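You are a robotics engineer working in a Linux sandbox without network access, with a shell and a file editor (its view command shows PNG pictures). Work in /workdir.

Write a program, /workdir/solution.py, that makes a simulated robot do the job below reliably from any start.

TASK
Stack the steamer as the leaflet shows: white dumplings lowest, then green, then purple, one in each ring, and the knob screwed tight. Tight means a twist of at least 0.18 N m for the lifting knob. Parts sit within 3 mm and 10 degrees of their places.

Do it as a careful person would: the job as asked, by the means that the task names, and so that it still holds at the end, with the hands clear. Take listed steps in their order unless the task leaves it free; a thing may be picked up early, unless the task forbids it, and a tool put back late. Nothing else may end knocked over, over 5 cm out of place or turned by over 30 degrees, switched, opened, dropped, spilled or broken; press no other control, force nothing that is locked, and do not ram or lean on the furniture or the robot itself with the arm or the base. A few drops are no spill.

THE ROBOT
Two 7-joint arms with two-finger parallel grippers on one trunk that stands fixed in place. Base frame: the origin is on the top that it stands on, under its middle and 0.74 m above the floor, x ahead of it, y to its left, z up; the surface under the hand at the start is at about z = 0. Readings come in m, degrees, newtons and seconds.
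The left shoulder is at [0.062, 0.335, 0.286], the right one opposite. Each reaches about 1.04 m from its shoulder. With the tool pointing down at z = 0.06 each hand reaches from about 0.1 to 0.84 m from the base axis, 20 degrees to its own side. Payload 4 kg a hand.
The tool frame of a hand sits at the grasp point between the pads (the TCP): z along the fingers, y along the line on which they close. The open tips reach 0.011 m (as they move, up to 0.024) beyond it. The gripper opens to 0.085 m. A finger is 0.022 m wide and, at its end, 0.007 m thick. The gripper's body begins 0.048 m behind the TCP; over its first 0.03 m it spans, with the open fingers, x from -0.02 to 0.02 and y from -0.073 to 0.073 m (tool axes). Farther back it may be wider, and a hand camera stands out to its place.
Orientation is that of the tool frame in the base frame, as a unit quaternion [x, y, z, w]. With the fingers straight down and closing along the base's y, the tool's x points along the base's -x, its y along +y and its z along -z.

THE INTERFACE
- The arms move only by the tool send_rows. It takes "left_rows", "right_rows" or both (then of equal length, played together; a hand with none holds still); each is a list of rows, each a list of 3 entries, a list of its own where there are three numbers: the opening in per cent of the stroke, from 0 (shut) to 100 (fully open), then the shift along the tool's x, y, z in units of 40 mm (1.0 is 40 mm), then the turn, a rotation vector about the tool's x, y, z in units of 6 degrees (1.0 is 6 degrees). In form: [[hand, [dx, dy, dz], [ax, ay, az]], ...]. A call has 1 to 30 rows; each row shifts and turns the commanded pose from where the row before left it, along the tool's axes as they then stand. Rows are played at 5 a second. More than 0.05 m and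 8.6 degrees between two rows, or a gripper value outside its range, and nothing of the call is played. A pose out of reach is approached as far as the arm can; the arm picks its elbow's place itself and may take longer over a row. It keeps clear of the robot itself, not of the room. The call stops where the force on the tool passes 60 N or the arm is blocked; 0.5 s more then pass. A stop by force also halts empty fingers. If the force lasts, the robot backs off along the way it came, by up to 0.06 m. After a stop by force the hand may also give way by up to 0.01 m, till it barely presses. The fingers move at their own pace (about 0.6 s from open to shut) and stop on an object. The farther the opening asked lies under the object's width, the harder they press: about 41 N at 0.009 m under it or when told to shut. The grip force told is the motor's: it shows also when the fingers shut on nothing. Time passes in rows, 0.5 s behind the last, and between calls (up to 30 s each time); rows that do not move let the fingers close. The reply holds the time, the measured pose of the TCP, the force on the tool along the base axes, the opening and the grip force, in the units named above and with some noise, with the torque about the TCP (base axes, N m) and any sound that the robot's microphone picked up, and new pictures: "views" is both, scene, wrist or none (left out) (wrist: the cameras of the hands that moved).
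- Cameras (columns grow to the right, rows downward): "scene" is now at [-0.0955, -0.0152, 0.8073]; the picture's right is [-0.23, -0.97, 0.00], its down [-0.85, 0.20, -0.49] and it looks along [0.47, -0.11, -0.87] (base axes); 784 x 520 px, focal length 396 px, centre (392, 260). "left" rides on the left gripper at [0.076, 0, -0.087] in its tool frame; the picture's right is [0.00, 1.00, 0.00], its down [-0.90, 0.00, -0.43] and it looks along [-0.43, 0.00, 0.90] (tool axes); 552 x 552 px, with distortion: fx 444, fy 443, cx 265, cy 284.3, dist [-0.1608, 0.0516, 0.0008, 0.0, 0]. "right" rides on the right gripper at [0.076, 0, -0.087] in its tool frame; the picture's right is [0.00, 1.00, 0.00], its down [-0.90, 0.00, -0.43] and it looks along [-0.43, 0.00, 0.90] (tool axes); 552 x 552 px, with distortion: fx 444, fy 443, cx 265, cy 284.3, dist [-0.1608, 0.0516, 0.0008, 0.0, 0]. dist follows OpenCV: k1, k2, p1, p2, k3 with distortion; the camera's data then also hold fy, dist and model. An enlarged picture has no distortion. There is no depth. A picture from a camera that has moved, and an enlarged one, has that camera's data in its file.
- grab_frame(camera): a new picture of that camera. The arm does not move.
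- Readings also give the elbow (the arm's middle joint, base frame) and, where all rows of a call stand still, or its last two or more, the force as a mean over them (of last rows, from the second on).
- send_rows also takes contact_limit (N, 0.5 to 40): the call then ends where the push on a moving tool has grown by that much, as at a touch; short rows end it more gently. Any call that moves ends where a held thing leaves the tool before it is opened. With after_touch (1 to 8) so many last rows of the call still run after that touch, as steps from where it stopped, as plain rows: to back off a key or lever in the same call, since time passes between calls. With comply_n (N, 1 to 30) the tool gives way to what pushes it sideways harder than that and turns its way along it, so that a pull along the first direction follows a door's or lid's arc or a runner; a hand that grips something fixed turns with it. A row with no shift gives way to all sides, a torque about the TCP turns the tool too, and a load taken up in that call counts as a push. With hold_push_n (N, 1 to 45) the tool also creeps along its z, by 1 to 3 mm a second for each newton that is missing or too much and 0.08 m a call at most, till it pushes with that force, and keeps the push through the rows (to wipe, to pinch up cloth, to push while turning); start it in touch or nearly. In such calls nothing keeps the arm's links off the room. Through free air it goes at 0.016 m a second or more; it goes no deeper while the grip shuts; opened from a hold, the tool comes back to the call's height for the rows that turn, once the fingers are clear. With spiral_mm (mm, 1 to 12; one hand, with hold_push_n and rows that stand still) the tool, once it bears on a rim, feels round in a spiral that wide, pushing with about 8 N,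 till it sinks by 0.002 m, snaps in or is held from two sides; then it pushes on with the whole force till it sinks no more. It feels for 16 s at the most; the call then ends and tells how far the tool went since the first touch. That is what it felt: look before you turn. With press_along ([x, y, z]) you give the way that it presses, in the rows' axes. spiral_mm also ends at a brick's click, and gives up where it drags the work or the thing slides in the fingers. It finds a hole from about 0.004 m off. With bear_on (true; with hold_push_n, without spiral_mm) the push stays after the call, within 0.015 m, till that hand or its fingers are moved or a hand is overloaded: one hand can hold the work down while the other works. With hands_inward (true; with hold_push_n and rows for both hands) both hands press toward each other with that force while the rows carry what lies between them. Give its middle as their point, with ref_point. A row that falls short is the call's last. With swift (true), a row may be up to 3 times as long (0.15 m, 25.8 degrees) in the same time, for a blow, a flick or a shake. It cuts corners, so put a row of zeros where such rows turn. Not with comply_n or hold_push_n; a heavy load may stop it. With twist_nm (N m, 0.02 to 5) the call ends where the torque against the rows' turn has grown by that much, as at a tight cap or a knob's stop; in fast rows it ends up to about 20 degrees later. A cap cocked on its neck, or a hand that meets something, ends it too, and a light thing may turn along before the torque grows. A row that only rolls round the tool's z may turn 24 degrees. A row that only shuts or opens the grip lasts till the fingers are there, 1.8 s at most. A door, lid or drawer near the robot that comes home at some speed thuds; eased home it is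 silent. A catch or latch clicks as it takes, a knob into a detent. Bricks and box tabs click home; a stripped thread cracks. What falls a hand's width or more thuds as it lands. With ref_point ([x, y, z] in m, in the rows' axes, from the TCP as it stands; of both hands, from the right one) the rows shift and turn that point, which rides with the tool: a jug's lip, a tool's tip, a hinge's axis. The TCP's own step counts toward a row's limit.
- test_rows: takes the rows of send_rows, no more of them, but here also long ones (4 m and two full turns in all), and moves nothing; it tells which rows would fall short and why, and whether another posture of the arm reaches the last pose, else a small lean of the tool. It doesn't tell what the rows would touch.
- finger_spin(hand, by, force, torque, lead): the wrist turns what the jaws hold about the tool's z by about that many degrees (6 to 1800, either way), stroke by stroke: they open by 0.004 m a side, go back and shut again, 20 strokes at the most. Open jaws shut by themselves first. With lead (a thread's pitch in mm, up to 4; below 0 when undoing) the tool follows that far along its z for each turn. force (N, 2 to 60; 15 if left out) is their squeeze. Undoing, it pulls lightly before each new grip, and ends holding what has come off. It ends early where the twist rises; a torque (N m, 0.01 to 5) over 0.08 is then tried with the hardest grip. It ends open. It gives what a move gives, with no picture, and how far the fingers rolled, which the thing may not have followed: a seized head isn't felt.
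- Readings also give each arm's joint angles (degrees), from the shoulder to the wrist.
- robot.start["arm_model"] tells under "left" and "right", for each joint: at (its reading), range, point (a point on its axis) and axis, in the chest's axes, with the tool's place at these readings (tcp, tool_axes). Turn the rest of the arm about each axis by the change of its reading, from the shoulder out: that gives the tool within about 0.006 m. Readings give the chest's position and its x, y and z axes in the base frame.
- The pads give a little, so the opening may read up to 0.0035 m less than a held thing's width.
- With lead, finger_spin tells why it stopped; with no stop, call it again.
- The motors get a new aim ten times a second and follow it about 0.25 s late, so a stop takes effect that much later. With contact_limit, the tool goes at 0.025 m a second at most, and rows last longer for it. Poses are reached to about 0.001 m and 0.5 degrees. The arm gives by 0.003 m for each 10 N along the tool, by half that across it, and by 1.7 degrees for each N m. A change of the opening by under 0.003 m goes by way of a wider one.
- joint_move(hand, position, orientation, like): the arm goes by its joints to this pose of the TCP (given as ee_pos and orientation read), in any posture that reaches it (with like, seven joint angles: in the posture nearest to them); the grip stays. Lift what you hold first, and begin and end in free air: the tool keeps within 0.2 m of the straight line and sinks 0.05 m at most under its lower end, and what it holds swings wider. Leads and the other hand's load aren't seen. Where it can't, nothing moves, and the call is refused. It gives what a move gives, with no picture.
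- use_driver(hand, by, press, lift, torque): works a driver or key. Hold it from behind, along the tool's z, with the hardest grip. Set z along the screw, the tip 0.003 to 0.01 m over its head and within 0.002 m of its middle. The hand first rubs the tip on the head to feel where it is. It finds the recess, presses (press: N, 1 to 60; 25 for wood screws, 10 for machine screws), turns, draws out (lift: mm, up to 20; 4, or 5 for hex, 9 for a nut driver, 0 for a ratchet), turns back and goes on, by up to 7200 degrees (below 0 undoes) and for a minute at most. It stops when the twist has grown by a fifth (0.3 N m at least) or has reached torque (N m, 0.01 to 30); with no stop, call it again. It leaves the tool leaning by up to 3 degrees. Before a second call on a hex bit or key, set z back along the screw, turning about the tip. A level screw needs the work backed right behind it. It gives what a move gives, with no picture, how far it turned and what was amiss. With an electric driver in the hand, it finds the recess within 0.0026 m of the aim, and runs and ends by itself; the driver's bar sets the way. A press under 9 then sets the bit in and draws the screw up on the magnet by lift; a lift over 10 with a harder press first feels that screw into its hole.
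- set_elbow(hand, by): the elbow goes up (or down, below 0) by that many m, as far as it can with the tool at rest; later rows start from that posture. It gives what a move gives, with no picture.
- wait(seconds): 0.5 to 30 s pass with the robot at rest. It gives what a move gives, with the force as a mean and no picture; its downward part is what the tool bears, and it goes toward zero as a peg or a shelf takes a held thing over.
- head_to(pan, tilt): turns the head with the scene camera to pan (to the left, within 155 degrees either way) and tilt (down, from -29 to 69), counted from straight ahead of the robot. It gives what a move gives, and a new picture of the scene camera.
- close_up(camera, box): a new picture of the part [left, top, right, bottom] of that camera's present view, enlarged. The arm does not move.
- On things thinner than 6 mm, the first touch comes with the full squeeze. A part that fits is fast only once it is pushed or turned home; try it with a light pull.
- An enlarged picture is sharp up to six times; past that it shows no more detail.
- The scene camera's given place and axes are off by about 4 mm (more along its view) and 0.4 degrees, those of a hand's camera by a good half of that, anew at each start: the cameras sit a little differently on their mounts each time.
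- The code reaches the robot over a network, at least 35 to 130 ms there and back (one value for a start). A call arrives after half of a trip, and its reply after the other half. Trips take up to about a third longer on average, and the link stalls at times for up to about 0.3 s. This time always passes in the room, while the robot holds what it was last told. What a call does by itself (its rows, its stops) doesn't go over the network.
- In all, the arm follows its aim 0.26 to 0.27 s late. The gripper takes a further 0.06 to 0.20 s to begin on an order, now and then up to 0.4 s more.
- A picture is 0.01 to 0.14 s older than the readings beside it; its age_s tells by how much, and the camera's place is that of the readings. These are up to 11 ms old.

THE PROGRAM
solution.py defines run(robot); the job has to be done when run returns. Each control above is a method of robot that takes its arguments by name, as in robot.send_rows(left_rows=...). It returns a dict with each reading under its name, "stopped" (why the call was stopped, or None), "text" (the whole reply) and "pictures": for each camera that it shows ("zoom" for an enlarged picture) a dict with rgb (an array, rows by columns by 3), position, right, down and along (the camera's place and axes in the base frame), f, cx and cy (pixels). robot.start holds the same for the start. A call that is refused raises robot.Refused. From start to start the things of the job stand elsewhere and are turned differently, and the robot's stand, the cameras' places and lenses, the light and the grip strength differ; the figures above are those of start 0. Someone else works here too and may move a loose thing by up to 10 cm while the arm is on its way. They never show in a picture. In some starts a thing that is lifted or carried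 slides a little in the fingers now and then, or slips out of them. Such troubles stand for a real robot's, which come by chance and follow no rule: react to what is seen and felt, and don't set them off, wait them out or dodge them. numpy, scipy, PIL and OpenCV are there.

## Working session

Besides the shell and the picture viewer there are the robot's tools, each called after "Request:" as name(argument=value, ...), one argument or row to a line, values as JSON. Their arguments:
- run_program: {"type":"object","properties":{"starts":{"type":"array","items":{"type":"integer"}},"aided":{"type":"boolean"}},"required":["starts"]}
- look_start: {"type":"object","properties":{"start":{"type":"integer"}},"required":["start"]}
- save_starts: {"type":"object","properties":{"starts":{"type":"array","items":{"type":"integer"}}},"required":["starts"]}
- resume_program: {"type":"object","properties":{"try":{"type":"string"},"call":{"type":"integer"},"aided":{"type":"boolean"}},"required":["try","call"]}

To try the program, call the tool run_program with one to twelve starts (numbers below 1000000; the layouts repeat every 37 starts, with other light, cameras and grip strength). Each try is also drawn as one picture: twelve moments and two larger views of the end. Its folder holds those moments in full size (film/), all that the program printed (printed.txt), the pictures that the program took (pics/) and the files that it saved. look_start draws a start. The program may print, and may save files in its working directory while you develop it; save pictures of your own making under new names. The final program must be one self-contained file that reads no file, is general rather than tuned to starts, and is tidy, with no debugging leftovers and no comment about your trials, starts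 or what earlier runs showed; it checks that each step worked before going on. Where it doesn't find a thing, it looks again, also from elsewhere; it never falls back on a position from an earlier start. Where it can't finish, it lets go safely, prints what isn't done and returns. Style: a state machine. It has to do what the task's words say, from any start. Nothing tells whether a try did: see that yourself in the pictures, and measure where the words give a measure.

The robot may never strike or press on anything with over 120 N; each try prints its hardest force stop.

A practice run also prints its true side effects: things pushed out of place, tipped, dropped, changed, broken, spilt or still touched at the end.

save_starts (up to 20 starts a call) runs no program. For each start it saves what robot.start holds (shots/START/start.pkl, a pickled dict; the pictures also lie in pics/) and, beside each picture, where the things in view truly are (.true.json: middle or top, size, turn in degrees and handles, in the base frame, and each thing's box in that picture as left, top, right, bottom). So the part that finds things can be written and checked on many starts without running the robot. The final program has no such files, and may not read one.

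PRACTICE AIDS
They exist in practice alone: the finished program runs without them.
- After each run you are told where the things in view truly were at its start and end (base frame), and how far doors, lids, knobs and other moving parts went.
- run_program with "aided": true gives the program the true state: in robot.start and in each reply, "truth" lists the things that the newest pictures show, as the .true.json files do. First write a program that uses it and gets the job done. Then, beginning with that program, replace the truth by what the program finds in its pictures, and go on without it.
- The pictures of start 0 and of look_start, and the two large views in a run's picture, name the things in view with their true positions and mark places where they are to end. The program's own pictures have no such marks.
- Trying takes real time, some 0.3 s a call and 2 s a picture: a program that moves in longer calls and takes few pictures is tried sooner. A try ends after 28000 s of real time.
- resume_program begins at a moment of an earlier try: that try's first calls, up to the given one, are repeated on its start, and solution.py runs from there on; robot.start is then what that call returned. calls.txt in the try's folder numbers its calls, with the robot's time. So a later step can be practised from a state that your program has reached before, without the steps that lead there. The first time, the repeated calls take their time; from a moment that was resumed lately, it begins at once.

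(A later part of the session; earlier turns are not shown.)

```bash
cd /workdir; cat src/8_job.py; cat dev/load.py dev/sub.py show.sh montage.py
```

```text
# ---------------------------------------------------------------- the job

GOOD_COST = 5.0
TIGHT_NM = 0.27


class State(Enum):
    LOOK_ROUND = auto()
    FIND_STAND = auto()
    CALIBRATE = auto()
    MEASURE_ROD = auto()
    TAKE_STOCK = auto()
    SEARCH = auto()
    CHOOSE = auto()
    APPROACH = auto()
    GRASP = auto()
    CARRY = auto()
    SET_IN_RING = auto()
    THREAD_ON = auto()
    SCREW_ON = auto()
    PUT_ASIDE = auto()
    INSPECT = auto()
    RECOVER = auto()
    GIVE_UP = auto()
    FINISH = auto()


class CannotFinish(Exception):
    """The job cannot go on; the argument says why."""


@dataclass
class Pick:
    """A plan to fetch one part: `aside` if it first has to be moved to a better place."""

    cost: float
    hand: Hand
    thing: Thing
    route: Route
    from_rest: bool
    aside: bool


class Job:
    """The state machine.  Each state is the method of its name and returns the next state."""

    def __init__(self, robot):
        self.body = Body(robot)
        self.bench = None
        self.survey = []        # the scene views taken with both arms at rest
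        self.landmarks = {}     # for each disc: the scene picture and the pixel that show its middle
        self.tries = {}
        self.pick = None
        self.hold = None
        self.goal = None
        self.hint = None        # where a missing part was last
        self.reason = ""

    def run(self):
        state = State.LOOK_ROUND
        while state is not None:
            try:
                state = getattr(self, state.name.lower())()
            except (Slipped, Hindered, self.body.robot.Refused) as trouble:
                self.reason = str(trouble) or "a part slipped"
                state = State.RECOVER if state is not State.RECOVER else State.GIVE_UP
            except CannotFinish as trouble:
                self.reason, state = str(trouble), State.GIVE_UP

    def attempt(self, what, most):
        """Count a try at something within the present step, and give up after `most` of them."""
        key = what, len(self.bench.stacked) if self.bench else 0
        self.tries[key] = self.tries.get(key, 0) + 1
        if self.tries[key] > most:
            raise CannotFinish(f"could not {what}")
        return self.tries[key]

    @property
    def step(self):
        return STEPS[len(self.bench.stacked)]

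    @property
    def hand(self):
        return self.pick.hand

    # -- moving an empty hand

    def planner(self, hand, without=None, other_at_rest=True):
        other = self.body.other(hand)
        spheres = other.arm.spheres(other.rest, STROKE) if other_at_rest else other.spheres()
        return Planner(hand.arm, self.bench.room, self.bench.obstacles(without),
                       np.vstack([TRUNK, other.arm.pillar, spheres]))

    def park(self, hand):
        if hand.parked:
            return
        planner = self.planner(hand, other_at_rest=False)
        routes = planner.routes(hand.joints, hand.pose, hand.rest_pose()[None], (TRAVEL_HEIGHT, 0.35), hand.opening)
        if routes:
            hand.move(*routes[0].legs)
        else:
            hand.move(at_height(hand.pose, max(hand.pose[2], 0.33)))
        if np.degrees(np.abs(hand.joints - hand.rest).max()) > 12:
            hand.swing_to(hand.rest)
        hand.parked = True

    def starts(self, hand):
        """Where a hand's next route may begin, as (from rest, joints, pose)."""
        here = [(False, hand.joints, hand.pose)]
        return here if hand.parked else here + [(True, hand.rest, hand.rest_pose())]

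    def go_and_look(self, hands, goals, sight=np.zeros((0, 4)), extra=0.0):
        """Take the best of these hands to the best of the goals.  Returns that hand, or None."""
        options = []
        for hand in hands:
            for from_rest, joints, pose in self.starts(hand):
                routes = self.planner(hand).routes(
                    joints, pose, goals, (0.0, TRAVEL_HEIGHT, 0.33), STROKE,
                    lambda ends: [Leg(ends[:, None], STROKE, True, sight)], extra=extra)
                options += [(route.cost + from_rest, hand, from_rest, route) for route in routes]
                if routes and routes[0].cost < GOOD_COST:
                    break
        if not options:
            return None
        _, hand, from_rest, route = min(options, key=lambda option: option[0])
        self.set_out(hand, from_rest, STROKE)
        hand.move(*route.legs[:3])
        return hand

    def set_out(self, hand, from_rest, opening):
        self.park(self.body.other(hand))
        if from_rest:
            self.park(hand)
        hand.opening = opening

    def ready_hands(self, place):
        """The hands with a calibrated camera, the handiest for that place first."""
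        return sorted((hand for hand in self.body.hands if hand.calibrated),
                      key=lambda hand: apart(hand.arm.foot, place) + 0.15 * hand.parked)

    # -- getting to know the room

    def look_round(self):
        """Find the room's bounds, fold both arms away and photograph the table."""
        body = self.body
        views = [body.turn_head(pan, 62) for pan in (-22, 22)]
        ahead = level_grid(np.array([0.35, 0.0, 0.0]), 0.35, 0.005).reshape(-1, 3)
        body.tints["scene"] = wood_tint(views[0], ahead)
        self.bench = Bench(TableMap([body.view("scene", view.picture) for view in views]).room())
        furniture = Obstacles(boxes=self.bench.room.furniture())
        for hand in body.hands:
            postures = [hand.arm.rest_posture(outward) for outward in (30, 20, 10, 0, -10)]
            hand.rest = max(postures, key=lambda joints: min(
                furniture.gap(hand.arm.spheres(joints, STROKE)[None, :-13])[0], 0.05))
        for hand in sorted(body.hands, key=lambda hand: -abs(hand.pose[1])):
            self.park(hand)
        table = level_grid(np.array([0.25, 0.0, 0.0]), 0.7, 0.005).reshape(-1, 3)
        for hand in body.hands:
            body.tints[hand.name] = wood_tint(body.look(hand.name), table[self.bench.room.on_table(table)])
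        return State.FIND_STAND

    def scene_views(self, sway=0):
        """The whole table through the scene camera: each half, and that half enlarged."""
        room, views = self.bench.room, []
        for pan, edge in ((-22, room.right), (22, room.left)):
            view = self.body.turn_head(pan + sway, 62, self.bench.blinds())
            half = np.array([(x, y, 0.015) for x in (0.04, room.back - 0.08) for y in (-0.06 * np.sign(edge), edge)])
            views += [self.body.enlarge("scene", view, half), view]
        return views

    def find_stand(self):
        """Tell the plates from the stand's foot by their steam holes."""
        bench = self.bench
        again = self.attempt("find the stand and a plate", 3)
        bench.stand, bench.loose = None, []
        self.survey = self.scene_views(sway=(0, -15, 12)[again - 1])
        bare = []
        for middle in TableMap(self.survey).discs(bench.room):
            middle[2] = bench.room.floor(middle)
            view = self.body.enlarge("scene", self.survey[-1], circle_round(middle, 0.09))
            plate = find_plate(view, middle, 0.02)
            if plate:
                thing = Thing(PLATE, plate.at, plate.yaw)
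                bench.loose.append(thing)
            else:
                base, fit, _ = fit_outline(view, STAND, middle * [1, 1, 0], span=0.02)
                thing = Thing(STAND, base)
                bare.append((fit, thing))
            self.landmarks[thing] = view.picture, view.project(thing.at[None])
        if not bare or not bench.loose or (len(bare) > 1 and again < 3):
            return State.FIND_STAND
        bench.stand = max(bare, key=lambda entry: entry[0])[1]
        return State.CALIBRATE

    def calibrate(self):
        """Find how a hand's camera sits on its mount, from several views of one plate."""
        body, bench = self.body, self.bench
        again = self.attempt("calibrate a hand's camera", 3)
        plates = [bench.top_plate] if bench.top_plate else bench.of_kind(PLATE)
        hand, plate = min(product((hand for hand in body.hands if not hand.calibrated), plates),
                          key=lambda pair: abs(apart(pair[0].arm.foot, pair[1].at) - 0.42))
        sightings, azimuths = [], []
        for tilt in (CAMERA_LEAN, 50, 0, 35, 12):
            same = np.array([sum(abs(wrap(azimuth - used)) < 50 for used in azimuths) for azimuth in AZIMUTHS])
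            goals = looking_at(plate.at, AZIMUTHS, tilt, 0.24 + 0.03 * again)
            if not self.go_and_look([hand], goals, extra=np.where(same, np.inf, 0.0)):
                continue
            view = body.look(hand.name)
            fit = find_plate(view, plate.at, 0.11)
            if fit and all(apart(fit.at, earlier.at) < 0.015 for _, earlier in sightings):
                sightings.append((view.picture, fit))
                azimuths.append(hand.pose[3])
                plate.at = fit.at
            if len(sightings) == 3:
                break
        if len(sightings) < 2:
            return State.CALIBRATE if bench.top_plate else State.FIND_STAND
        mount, miss = calibrate_mount(sightings)
        if miss > 0.6:
            return State.CALIBRATE
        body.mounts[hand.name], hand.calibrated = mount, True
        for thing, (picture, _) in product(plates, reversed(sightings)):
            fit = find_plate(body.view(hand.name, picture), thing.at, 0.025)
            if fit:
                thing.at, thing.yaw = fit.at, thing.yaw + wrap(fit.yaw - thing.yaw, 90)
                self.measured.add(thing)
        return State.CHOOSE if bench.top_plate else State.MEASURE_ROD

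    def look_down_on_rod(self):
        """A view of the stand from straight over it, and the hand that took it."""
        stand = self.bench.stand
        goals = looking_at(stand.at + ROD_TOP * UP, AZIMUTHS, CAMERA_LEAN, 0.15)
        hand = self.go_and_look(self.ready_hands(stand.at), goals)
        if hand is None:
            raise CannotFinish("could not get a hand over the stand")
        return self.body.look(hand.name, self.bench.blinds(stack=False)), hand

    def measure_rod(self):
        """Find the bare rod's place by the stand's foot, and its yaw by its square section."""
        stand = self.bench.stand
        self.attempt("find the rod", 6)
        view, hand = self.look_down_on_rod()
        base, fit, _ = fit_outline(view, STAND, stand.at, span=0.03)
        if fit < 0.5:
            discs = [disc for disc in TableMap([view]).discs(self.bench.room)
                     if apart(disc, stand.at) < 0.13 and not find_plate(view, disc, 0.02)]
            if not discs:
                return State.FIND_STAND
            stand.at = discs[0]
            return State.MEASURE_ROD
        stand.at = base
        if apart(view.position, base) > 0.02:
            return State.MEASURE_ROD
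        hand.move(shifted(hand.pose, (base - view.position) * [1, 1, 0]), speed=0.08)
        top = circle_round(base + ROD_SHOULDER * UP, 0.015)
        middle, yaw, clearness = fit_rod(self.body.enlarge(hand.name, self.body.look(hand.name), top), base)
        if clearness < 0.35 or apart(middle, base) > 0.002:
            return State.MEASURE_ROD
        stand.at, stand.yaw = middle, yaw
        self.measured.add(stand)
        return State.TAKE_STOCK if self.landmarks else State.CHOOSE

    def take_stock(self):
        """Align the scene camera with what the hand has measured, and list the parts."""
        body, bench = self.body, self.bench
        sightings = [(*self.landmarks[thing], thing.at) for thing in self.measured if thing in self.landmarks]
        mount = align_mount(sightings)
        before = [View(self.landmarks[thing][0], mount).on_plane(self.landmarks[thing][1], thing.at)[0]
                  for thing in self.landmarks]
        if max(apart(place, thing.at) for place, thing in zip(before, self.landmarks) if thing in self.measured) < 0.004:
            body.mounts["scene"] = mount
            for place, thing in zip(before, self.landmarks):
                thing.at = thing.at if thing in self.measured else place
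        self.landmarks = {}
        bench.room = TableMap([body.view("scene", view.picture, robot=view.robot) for view in self.survey]).room()
        for view in self.survey[::2]:
            bench.take_in(body.view("scene", view.picture, bench.blinds(), view.robot),
                          np.array([0.35, 0.0, 0.0]), 0.85, sure=False)
        return State.CHOOSE

    def search(self):
        """Look for the parts of the next kind: with the head, then with a hand where the head cannot see."""
        body, bench = self.body, self.bench
        kind = self.step[0]
        again = self.attempt(f"find a {kind.name}", 4)
        cells = level_grid(np.array([0.35, 0.0, 0.015]), 0.85, 0.02).reshape(-1, 3)
        solid = Obstacles(np.vstack([TRUNK, *(hand.arm.pillar for hand in body.hands)]),
                          [(*bench.stand.at[:2], STAND.radius, 0, 1)], bench.room.furniture())
        cells = cells[bench.room.on_table(cells)]
        cells = cells[solid.gap(np.column_stack([cells, np.zeros(len(cells))])[:, None]) > 0.01]

        def examine(camera, view, centre, half_size):
            if kind is PLATE:
                self.spot_plates(camera, view)
            bench.take_in(view, centre, half_size, sure=camera != "scene")
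            around = np.stack([cells + 0.02 * heading(angle) for angle in (0, 90, 180, 270)])
            return cells[view.sample(view.clear, around).min(0) < 0.5]

        if again % 2:
            for view in self.scene_views()[::2]:
                cells = examine("scene", view, np.array([0.35, 0.0, 0.0]), 0.85)
        hint = bench.stand.at if self.hint is None else self.hint
        for _ in range(10):
            if len(bench.of_kind(kind)) >= 1 or not len(cells):
                break
            crowd = (apart(cells[:, None], cells[None]) < 0.12).sum(1)
            spot = cells[np.argmax(np.minimum(crowd, 40) / 40 - 2 * apart(cells, hint))]
            azimuth, tilt = (np.ravel(part) for part in np.meshgrid(AZIMUTHS[::2], (CAMERA_LEAN, 0, 50)))
            hand = self.go_and_look(self.ready_hands(spot), looking_at(spot, azimuth, tilt, 0.38),
                                    sight_line(0.33), extra=np.abs(tilt - CAMERA_LEAN) / 25)
            cells = cells[apart(cells, spot) > 0.04]
            if hand:
                cells = examine(hand.name, body.look(hand.name, bench.blinds()), spot, 0.3)
        return State.CHOOSE

    def spot_plates(self, camera, view):
        bench = self.bench
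        for middle in TableMap([view]).discs(bench.room):
            if all(apart(middle, thing.at) > 0.1 for thing in (bench.stand, *bench.of_kind(PLATE))):
                middle[2] = bench.room.floor(middle)
                bench.loose.append(Thing(PLATE, middle))

    # -- fetching a part

    def choose(self):
        """Settle which part comes next, and which hand fetches it in what way."""
        bench = self.bench
        if len(bench.stacked) == len(STEPS):
            return State.FINISH
        if bench.top_plate and not all(hand.calibrated for hand in self.body.hands):
            return State.CALIBRATE
        kind = self.step[0]
        things = sorted(bench.of_kind(kind), key=lambda thing: apart(thing.at, bench.stand.at))
        if not things:
            return State.SEARCH
        self.attempt(f"put on the next {kind.name}", 12)
        picks = []
        for aside, thing in product((False, True), things):
            for hand in self.ready_hands(thing.at):
                for start in self.starts(hand):
                    picks += self.plan_pick(hand, thing, start, aside)
                    if picks and picks[-1].cost < GOOD_COST + 6 * aside:
                        self.pick = min(picks, key=lambda pick: pick.cost)
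                        return State.APPROACH
        if not picks:
            raise CannotFinish(f"found no clear way to a {kind.name}")
        self.pick = min(picks, key=lambda pick: pick.cost)
        return State.APPROACH

    def plan_pick(self, hand, thing, start, aside):
        """The best way (as a list of one, or of none) to grip a part so that it can also be delivered."""
        kind = thing.kind
        azimuths = thing.yaw + np.add.outer(np.arange(45, 360, 90), (-12, 0, 12)).ravel() if kind is PLATE else AZIMUTHS
        tilts = (0, -20, 20, -40, 45) if aside else kind.tilts
        grips = np.vstack([usual_hold(kind, tilt).poses(thing.at, azimuths) for tilt in tilts])
        extra = 0.02 * np.abs(grips[:, 4] - tilts[0])
        if kind is PLATE:
            extra += 0.05 * np.abs(wrap(grips[:, 3] - thing.yaw - 45, 90))
        for pose in self.refused:
            extra += np.where((apart(grips, pose) < 0.03) & (np.abs(wrap(grips[:, 3] - pose[3])) < 20)
                              & (np.abs(grips[:, 4] - pose[4]) < 5), 10, 0)
        from_rest, joints, pose = start
        planner = self.planner(hand, without=thing)
        best = []
        for route in planner.routes(joints, pose, hover_over(grips), (0.0, TRAVEL_HEIGHT), kind.gap,
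                                    lambda hovers: descent(kind, hovers), extra=extra, keep=8):
            if best and best[0].cost < route.cost + 2:
                break
            grip = route.legs[-1][-1]
            hold = usual_hold(kind, grip[4], grip[3] - thing.yaw)
            carry = self.plan_carry(planner, route.joints, grip, hold, aside)
            cost = route.cost + from_rest + 6 * aside + (carry.cost if carry else np.inf)
            if cost < (best[0].cost if best else np.inf):
                best = [Pick(cost, hand, thing, route, from_rest, aside)]
        return best

    def plan_carry(self, planner, joints, pose, hold, aside):
        """The best route for a held part to just over its place, or None."""
        bench, kind = self.bench, hold.kind
        lift = pose[2] - hold.place(pose)[2]
        extra, stop_short = 0.0, 0.03
        if aside:
            spots = bench.free_spots(kind)
            if not len(spots):
                return None
            ends = np.vstack([hold.poses(spot, AZIMUTHS[::2]) for spot in spots])
            extra = np.repeat(0.4 * np.arange(len(spots)), len(AZIMUTHS[::2]))
            heights = (0.06, OVER_ROD)
        elif kind in DUMPLINGS:
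            sways = np.array([-36, -18, 0, 18, 36])
            rings = bench.free_rings()
            ends = np.vstack([hold.poses(ring, bearing(ring - bench.stand.at) + sways) for ring in rings])
            extra = np.tile(0.01 * np.abs(sways), len(rings))
            heights = (rings[0, 2] + 0.055, OVER_ROD)
        else:
            quarters = np.arange(0, 360, 90)
            azimuths = {PLATE: bench.stand.yaw + hold.turn + quarters, KNOB: AZIMUTHS,
                        SLEEVE: bench.stand.yaw + np.add.outer(quarters, (30, 45, 60)).ravel()}[kind]
            seat = seat_height(*self.step)
            ends = hold.poses(bench.stand.at + seat * UP, azimuths)
            heights, stop_short = (OVER_ROD,), OVER_ROD - seat

        def then(goals):
            places = shifted(goals, -stop_short * UP)
            return [Leg(straight(goals, places, 5), kind.width, True),
                    Leg(straight(places, withdrawal(places), 3), kind.gap, True)]

        if kind is not PLATE or aside:
            load = hold.load()
        else:
            load = hold.load()
        if not aside and kind not in DUMPLINGS:
            planner = Planner(planner.arm, bench.room, planner.parts.without_rod(), planner.fixed.balls)
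        routes = planner.routes(joints, pose, shifted(ends, stop_short * UP), lift + np.array(heights),
                                kind.width, then, load, extra)
        return routes[0] if routes else None
import glob,json,pickle,time,sys,os
for _f in sorted(glob.glob('/workdir/src/*.py')): exec(compile(open(_f).read(),_f,'exec'))
np.set_printoptions(precision=4,suppress=True,linewidth=200)
def load(path):
    p=json.load(open(path[:-4]+'.json'))
    p={k:(np.array(v,float) if isinstance(v,list) else v) for k,v in p.items()}
    p['rgb']=cv2.imread(path)[...,::-1].copy(); return p
def draw(view,pts,im=None,col=(0,255,255),k=1):
    if im is None: im=cv2.resize(view.picture['rgb'][...,::-1].copy(),None,fx=k,fy=k,interpolation=cv2.INTER_CUBIC)
    for u,v in (view.project(np.asarray(pts)).reshape(-1,2)+0.5)*k-0.5: cv2.circle(im,(int(round(u)),int(round(v))),1,col,-1)
    return im
sys.path.insert(0,'/workdir')
from montage import montage
def sub(f,a,b,n=1):
    f='/workdir/src/'+f if '/' not in f else f
    s=open(f).read(); assert s.count(a)>=1,(f,a); assert n==0 or s.count(a)==1,('many',f,a); open(f,'w').write(s.replace(a,b))
def between(f,a,b,new):
    f='/workdir/src/'+f if '/' not in f else f
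    s=open(f).read(); i=s.index(a); j=s.index(b,i+1) if b else len(s); open(f,'w').write(s[:i]+new+s[j:])
#!/bin/bash
d=${1:-$(ls -d runs/* | tail -1)}
sed -e "s/\"\(left\|right\) joints allow[^\"]*\",\? \?//" -e 's/ q \[[^]]*\]//' $d/printed.txt | grep -v '^ *\[\]$' | cut -c1-${2:-230}
import sys, cv2, numpy as np
def montage(files, out, cols=2, scale=1.0, labels=None):
    ims=[cv2.imread(f) if isinstance(f,str) else f for f in files]
    ims=[cv2.resize(i,None,fx=scale,fy=scale,interpolation=cv2.INTER_AREA if scale<1 else cv2.INTER_CUBIC) for i in ims]
    h=max(i.shape[0] for i in ims); w=max(i.shape[1] for i in ims)
    rows=(len(ims)+cols-1)//cols
    M=np.zeros((rows*h,cols*w,3),np.uint8)
    for k,i in enumerate(ims):
        r,c=divmod(k,cols); M[r*h:r*h+i.shape[0],c*w:c*w+i.shape[1]]=i
        lab = labels[k] if labels else (files[k][-28:] if isinstance(files[k],str) else str(k))
        cv2.putText(M,lab,(c*w+4,r*h+14),0,0.45,(0,0,255),1)
    cv2.imwrite(out,M)
if __name__=='__main__':
    montage(sys.argv[4:],sys.argv[1],int(sys.argv[2]),float(sys.argv[3]))
```

View /workdir/start0/pics/000_scene.png

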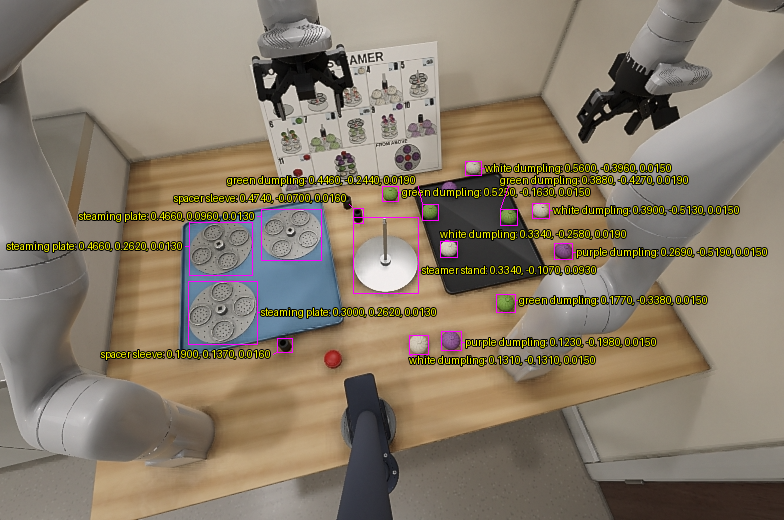

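```bash
cd /workdir; cat dev/lib0.py dev/e7.py dev/e8.py tmp/t4.py; cat shots/0/pics/*scene*.true.json | head -c 1800; ls runs/010_start0/pics runs/007_start12/pics
```

```text
import numpy as np, cv2, pickle
from scipy.spatial.transform import Rotation as Rot
np.set_printoptions(precision=4,suppress=True,linewidth=200)
def hand_R(az,tilt):
    """tool x (camera side) points to azimuth az; tilt>0 swings the fingertips toward the camera side (camera up)."""
    a,t=np.radians(az),np.radians(tilt)
    h=np.array([np.cos(a),np.sin(a),0]); up=np.array([0,0,1.])
    z=np.sin(t)*h-np.cos(t)*up; x=np.cos(t)*h+np.sin(t)*up
    return np.column_stack([x,np.cross(z,x),z])
class Bot:
    def __init__(s,robot):
        s.r=robot; s.last=robot.start; s.grip={'left':100,'right':100}; s.log=[]
    def pose(s,h):
        return np.array(s.last[h+'_ee_pos']),Rot.from_quat(s.last[h+'_orientation']).as_matrix()
    def take(s,r):
        if 'left_ee_pos' in r: s.last=r
        s.log.append({k:(v if k!='pictures' else {c:{a:b for a,b in p.items() if a!='rgb'} for c,p in v.items()}) for k,v in r.items()})
        return r
    def rows(s,h,way,step=0.04,turn=8.0):
        p,R=s.pose(h); rows=[]
        for q,Q in way:
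            q=np.array(q,float)
            rv=Rot.from_matrix(R.T@Q).as_rotvec()
            n=max(1,int(np.ceil(max(np.linalg.norm(q-p)/step,np.degrees(np.linalg.norm(rv))/turn))))
            d=(q-p)/n
            for i in range(n):
                rows.append([s.grip[h],(R.T@d/0.04).tolist(),(np.degrees(rv)/n/6).tolist()])
                R=R@Rot.from_rotvec(rv/n).as_matrix()
            p=q
        return rows
    def go(s,h,way,step=0.04,turn=8.0,**kw):
        rows=s.rows(h,way,step,turn)
        for i in range(0,len(rows),30):
            k=dict(kw)
            if i+30<len(rows): k.pop('views',None)
            r=s.take(s.r.send_rows(**{h+'_rows':rows[i:i+30]},**k))
            if r['stopped']: break
        s.show(h,way[-1])
        return r
    def show(s,h,goal=None):
        p,R=s.pose(h); r=s.last
        e='' if goal is None else f"err {(p-goal[0])*1000} {np.degrees(Rot.from_matrix(R@goal[1].T).as_rotvec())}"
        print(len(s.log),r['clock'],h,p,e,'q',r[h+'_joint angles'],'F',r[h+'_ft_force'],'M',r[h+'_moment'],'op',r[h+'_opening'],r[h+'_finger_force'],'stop',r['stopped'])
        extra=[l for l in r['text'].split('\n') if not l.startswith(('left_','right_','chest','head','clock'))]
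        if extra: print('    ',extra)
    def setgrip(s,h,g,**kw):
        s.grip[h]=g
        r=s.take(s.r.send_rows(**{h+'_rows':[[g,[0,0,0],[0,0,0]]]},**kw)); s.show(h); return r
    def zoom(s,cam,box): return s.take(s.r.close_up(camera=cam,box=[int(round(b)) for b in box]))['pictures']['zoom']
    def frame(s,cam): return s.take(s.r.grab_frame(camera=cam))['pictures'][cam]
    def save(s): pickle.dump(s.log,open('log.pkl','wb'))
def proj(p,X):
    P=np.asarray(X,float)-p['position']; d=P@p['along']; x=P@p['right']/d; y=P@p['down']/d
    if 'dist' in p:
        k1,k2,p1,p2,k3=p['dist']; r2=x*x+y*y; f=1+k1*r2+k2*r2*r2+k3*r2**3
        x,y=x*f+2*p1*x*y+p2*(r2+2*x*x),y*f+p1*(r2+2*y*y)+2*p2*x*y
    return np.stack([x*p['f']+p['cx'],y*p.get('fy',p['f'])+p['cy']],-1)
def zoom_at(b,cam,pic,X,half):
    u,v=proj(pic,X); H,W=pic['rgb'].shape[:2]
    return b.zoom(cam,[max(0,u-half*W/H),max(0,v-half),min(W,u+half*W/H),min(H,v+half)])
def ray(p,uv):
    uv=np.atleast_2d(np.array(uv,float))
    K=np.array([[p['f'],0,p['cx']],[0,p.get('fy',p['f']),p['cy']],[0,0,1]])
    n=cv2.undistortPoints(uv[:,None],K,np.array(p.get('dist',np.zeros(5)),float))[:,0]
    return n[:,:1]*p['right']+n[:,1:]*p['down']+p['along']
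def red(p,z):
    c=p['rgb'].astype(float)+4; m=(np.log(c[...,0]/c[...,1])>0.75).astype('u1')
    n,l,st,ce=cv2.connectedComponentsWithStats(m); i=1+np.argmax(st[1:,4]); r=ray(p,ce[i])[0]
    return np.array(p['position'])+r*(z-p['position'][2])/r[2]
def run(robot):
    b=Bot(robot); up=np.array([0,0,1.]); h='left'
    k=red(robot.start['pictures']['scene'],0.012); print('knob',k)
    st=np.array([t for t in robot.start['truth'] if 'stand' in t['name']][0]['centre'])
    R=hand_R(-40,0); p0=np.array([0.3,0.1,0.25])
    jmove(b,h,p0,R)
    for i in range(10):
        d=[(1,0,0),(0,1,0),(-1,0,0),(0,-1,0),(0,0,0)][i%5]
        r=b.take(robot.send_rows(left_rows=[[100,list(d),[0,0,0]]])); p,Q=b.pose(h)
        print('drift',d,(R.T@(p-p0))*1000,np.degrees(Rot.from_matrix(R.T@Q).as_rotvec()))
    for d in (0.5,0.5,1,1,-2,0,0):
        r=b.take(robot.send_rows(left_rows=[[100,[d/40,0,0],[0,0,0]]])); p,Q=b.pose(h)
        print('tiny',d,(R.T@(p-p0))*1000,np.degrees(Rot.from_matrix(R.T@Q).as_rotvec()))
    for rows in ([[100,[0,0,2],[0,0,0]]],[[100,[0,0,2],[0,0,0]],[100,[25,0,0],[0,0,0]]],[[100,[-7.8,-0.5,4],[0,0,0]]]):
        r=robot.test_rows(left_rows=rows); print('TEST',{k:v for k,v in r.items() if k!='pictures'})
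    p,Q=view_pose(k,-40,25.5,0.2); r=b.go(h,[(p,Q)],views='wrist'); k=red(r['pictures'][h],0.015); print('knob',k)
    zoom_at(b,h,r['pictures'][h],k,60)
    p,Q=view_pose(k,-75,80,0.22); r=b.go(h,[(p+0.05*up,Q),(p,Q)],views='wrist'); zoom_at(b,h,r['pictures'][h],k,60)
    g=np.array([k[0],k[1],0.0265]); b.grip[h]=60
    b.go(h,[(g+0.12*up,R),(g+0.05*up,R)],views='wrist')
    b.go(h,[(g,R)],step=0.01,contact_limit=6); b.setgrip(h,0,views='wrist')
    r=b.go(h,[(g+0.23*up,R)],views='wrist'); pic=r['pictures'][h]
    T=np.array([st[0],st[1],0.186+0.0265])
    r=b.go(h,[(T+0.03*up,R)],views='both'); b.go(h,[(T+0.01*up,R)],step=0.01)
    pp,QQ=view_pose(T-0.025*up,60,100,0.25); jmove(b,'right',pp,QQ); pic=b.frame('right'); zoom_at(b,'right',pic,T-0.025*up,50)
    b.go(h,[(T-0.008*up,R)],step=0.001,contact_limit=3); zoom_at(b,'right',pic,T-0.025*up,50)
    for i in range(4):
        r=b.take(robot.finger_spin(hand=h,by=1080,lead=1,torque=0.25,force=20)); b.show(h); zoom_at(b,'right',pic,T-0.025*up,50)
        if i==0: print(list(r.keys()))
    b.save(); print('.'*1500)
def run(robot):
    b=Bot(robot); up=np.array([0,0,1.]); h='left'; b.grip[h]=0
    import pickle
    print([k for k in robot.start])
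    R=hand_R(-40,0); T=np.array([0.334,-0.107,0.186+0.0265])
    pp,QQ=view_pose(T-0.022*up,95,95,0.2); print(pp)
    b.go('right',[(pp+0.05*up,hand_R(140,40)),(pp,QQ)],views='wrist'); pic=b.frame('right'); zoom_at(b,'right',pic,T-0.022*up,70)
    b.go(h,[(T-0.008*up,R)],step=0.001,contact_limit=3); zoom_at(b,'right',pic,T-0.022*up,70)
    for i in range(4):
        r=b.take(robot.finger_spin(hand=h,by=1440,lead=1,torque=0.25,force=20)); b.show(h); zoom_at(b,'right',pic,T-0.022*up,70)
        if i==0: print(list(r.keys()))
    b.save(); print('.'*1500)
exec(open('/workdir/dev/load.py').read())
ims=[];ims2=[]
for s in range(20):
    st=pickle.load(open(f'shots/{s}/start.pkl','rb')); T=json.load(open(f'shots/{s}/pics/000_scene.true.json'))['things']
    off=np.array([t['centre'][:2] for t in T if t['name']=='steaming plate']).max(0)-[0.466,0.362]
    arms=[Arm(st,h) for h in HANDS]
    rb=np.vstack([TRUNK]+[a.pillar for a in arms]+[a.spheres(np.radians(st[a.name+'_joint angles']),0.085) for a in arms])
    t0=time.time(); v=View(st['pictures']['scene'],robot=rb); v=View(v.picture,tint=wood_tint(v),robot=rb)
    M=TableMap([v]); room=M.room(); v=View(v.picture,tint=v.tint,robot=rb,leaflet=room.leaflet); D=TableMap([v]).discs(room)
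    foot=room.leaflet.centre-room.leaflet.half[2]*room.leaflet.axes[:,2]
    F={k.colour:[b for _,b in find_small(v,room,k,np.array([0.35,0,0]),0.85)] for k in SMALL}
    err=[min([apart(np.array(t['centre']),b) for b in F['black' if 'sleeve' in t['name'] else t['name'].split()[0]]],default=9) for t in T if 'steam' not in t['name']]
    print(s,'edges',np.round([room.back-off[0],room.left-off[1],room.right-off[1]],3),'leaf',(foot[:2]-off).round(3),round(bearing(room.leaflet.axes[:,0])),'trays',[np.sort(t.half[:2]).round(3).tolist() for t in room.trays],len(D),[len(f) for f in F.values()],'miss',sum(e>0.02 for e in err),'%.1f'%(time.time()-t0))
    im=v.picture['rgb'][...,::-1].copy(); im[v.clear<0.5]//=2
    for k in SMALL:
        for b in F[k.colour]: draw(v,outline(v,k,b,count=10)[0],im)
    for b in room.trays+[room.leaflet]:
        C=[b.centre+b.axes@(b.half*np.array(c)) for c in product((-1,1),repeat=3)]; cv2.polylines(im,[cv2.convexHull(v.project(np.array(C)).astype(np.int32))],True,(0,0,255))
    for d in D: draw(v,d+0.072*heading(np.arange(0,360,20)),im,(255,0,0))
    ims.append(im)
montage([ims[i] for i in (1,2,5,9,14,15)],'tmp/m1.png',2,1)
{"time_s": 0.0, "things": [{"name": "steamer stand", "centre": [0.334, -0.107, 0.093], "size": [0.148, 0.148, 0.186], "yaw": 169.0, "tilt": 0, "foot_top_z": [0.0, 0.186], "box": [353, 217, 418, 293]}, {"name": "steaming plate", "centre": [0.466, 0.262, 0.013], "size": [0.144, 0.144, 0.017], "yaw": -70.0, "tilt": 0, "foot_top_z": [0.004, 0.021], "box": [189, 222, 252, 275]}, {"name": "white dumpling", "centre": [0.131, -0.131, 0.015], "size": [0.04, 0.04, 0.03], "yaw": 96.0, "tilt": 0, "foot_top_z": [0.0, 0.03], "box": [409, 335, 428, 354]}, {"name": "white dumpling", "centre": [0.39, -0.513, 0.015], "size": [0.04, 0.04, 0.03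], "yaw": -65.0, "tilt": 0, "foot_top_z": [0.0, 0.03], "box": [532, 203, 549, 218]}, {"name": "white dumpling", "centre": [0.334, -0.258, 0.019], "size": [0.04, 0.04, 0.03], "yaw": -141.0, "tilt": 0, "foot_top_z": [0.004, 0.034], "box": [440, 241, 457, 257]}, {"name": "white dumpling", "centre": [0.56, -0.396, 0.015], "size": [0.04, 0.04, 0.03], "yaw": 139.0, "tilt": 0, "foot_top_z": [0.0, 0.03], "box": [465, 161, 481, 175]}, {"name": "spacer sleeve", "centre": [0.474, -0.07, 0.016], "size": [0.022, 0.022, 0.031], "yaw": 18.0, "tilt": 0, "foot_top_z": [0.0, 0.031], "box": [353, 208, 363, 223]}, {"name": "steaming plate", "centre": [0.466, 0.096, 0.013], "size": [0.144, 0.144, 0.017], "yaw": -35.0, "tilt": 0, "foot_top_z": [0.004, 0.021], "box": [261, 209, 321, 260]}, {"name": "green dumpling", "centre": [0.177, -0.338, 0.015], "size": [0.04, 0.04, 0.03], "yaw": -18.0, "tilt": 0, "foot_top_z": [0.0, 0.03], "box": [496, 294, 515, 312]}, {"name": "green dumpling", "centre": [0.525, -0.163, 0.015], "size": [0.04, 0.04, 0.03], "yaw": -148.0, "tilt": 0, "foot_top_z": [0.0, 0.03], "box": [382, 186, 398, 201]}, {"name": "green dumpling", "centre": [0.388, -0runs/007_start12/pics:
000_left.json
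000_left.png
000_right.json
000_right.png
000_scene.json
000_scene.png
001_left.json
001_left.png
007_left.json
007_left.png
008_left.json
008_left.png
012_left.json
012_left.png
012_scene.json
012_scene.png
013_zoom.json
013_zoom.png
014_left.json
014_left.png
015_left.json
015_left.png
015_scene.json
015_scene.png
017_left.json
017_left.png
017_scene.json
017_scene.png
018_left.json
018_left.png
022_left.json
022_left.png
027_left.json
027_left.png
028_zoom.json
028_zoom.png
029_left.json
029_left.png
034_right.json
034_right.png
040_right.json
040_right.png
043_right.json
043_right.png
046_right.json
046_right.png
046_scene.json
046_scene.png

runs/010_start0/pics:
000_left.json
000_left.png
000_right.json
000_right.png
000_scene.json
000_scene.png
025_left.json
025_left.png
027_zoom.json
027_zoom.png
028_left.json
028_left.png
029_zoom.json
029_zoom.png
030_left.json
030_left.png
033_left.json
033_left.png
034_left.json
034_left.png
035_left.json
035_left.png
035_scene.json
035_scene.png
037_right.json
037_right.png
```

```bash
cd /workdir; python montage.py tmp/m1.png 4 0.7 runs/007_start12/pics/{008_left,012_left,017_left,022_left,027_left,029_left,043_right,046_right}.png runs/010_start0/pics/{030_left,033_left,034_left,035_left}.png; cat dev/e4.py
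```

```text
def settle(b,h,p,R,n=3,**kw):
    for i in range(n):
        b.go(h,[(p,R)],**(kw if i==n-1 else {}))
def run(robot):
    b=Bot(robot); up=np.array([0,0,1.])
    C=np.array([-0.011,0,0.024])
    S=np.array([0.344,-0.016,0]); H=np.array([0.466,0.196,0.006+0.002])
    b.grip['left']=36
    R=hand_R(280,50); p=H-R@C
    b.go('left',[(p+0.2*up,R),(p+0.07*up,R)],views='wrist')
    settle(b,'left',p+0.02*up,R)
    b.go('left',[(p,R)],step=0.01,contact_limit=6)
    b.setgrip('left',0,views='wrist')
    R2=hand_R(230,50); q=S+0.198*up-R2@C
    b.go('left',[(p+0.2*up,R),(q+0.01*up,R2)],views='wrist')
    settle(b,'left',q,R2,views='both')
    b.zoom('left',[170,290,370,490])
    b.go('left',[(q-0.045*up,R2)],step=0.005,contact_limit=8,views='wrist')
    b.go('left',[(q-0.175*up,R2)],step=0.01,contact_limit=8,views='both')
    b.setgrip('left',36)
    p,R=b.pose('left')
    b.go('left',[(p-0.05*R[:,2],R),(p-0.05*R[:,2]+0.2*up,R)],views='both')
    print(b.last['truth'][:2],[t for t in b.last['truth'] if 'plate' in t['name']])
    # sleeve
    R=hand_R(270,50); p=np.array([0.479,0.018,0.014])-R@C
    b.grip['left']=45
    b.go('left',[(p+0.22*up,R),(p+0.07*up,R)],views='wrist')
    settle(b,'left',p+0.03*up,R,1)
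    b.go('left',[(p,R)],step=0.01,contact_limit=6)
    b.setgrip('left',0,views='wrist')
    q=S+0.21*up-R2@C
    b.go('left',[(p+0.22*up,R),(q+0.01*up,R2)])
    settle(b,'left',q,R2,views='wrist')
    b.zoom('left',[170,290,370,490])
    b.go('left',[(q-0.16*up,R2)],step=0.01,contact_limit=8,views='wrist')
    b.setgrip('left',36)
    p,R=b.pose('left')
    b.go('left',[(p-0.05*R[:,2],R),(p-0.05*R[:,2]+0.25*up,R),([0.4,0.3,0.35],hand_R(230,0))])
    # dumpling
    C=np.array([0,0,0.0145]); R=hand_R(275,-16); p=np.array([0.486,-0.303,0.004+0.0145])-R@C
    b.grip['right']=65
    b.go('right',[(p+0.2*up,hand_R(200,0)),(p+0.07*up,R)],views='wrist')
    b.go('right',[(p,R)],step=0.01,contact_limit=6)
    for g in (46,42,38): b.setgrip('right',g)
    q=S+0.046*np.array([np.cos(np.radians(275)),np.sin(np.radians(275)),0])+(0.029+0.0145)*up-R@C
    b.go('right',[(p+0.08*up,R),(q+0.05*up,R)],views='wrist')
    settle(b,'right',q+0.012*up,R,2,views='wrist')
    b.go('right',[(q-0.003*up,R)],step=0.003,contact_limit=3)
    b.setgrip('right',58)
    b.go('right',[(q+0.06*up,R)],views='both')
    print(b.last['truth'])
    b.save()
```

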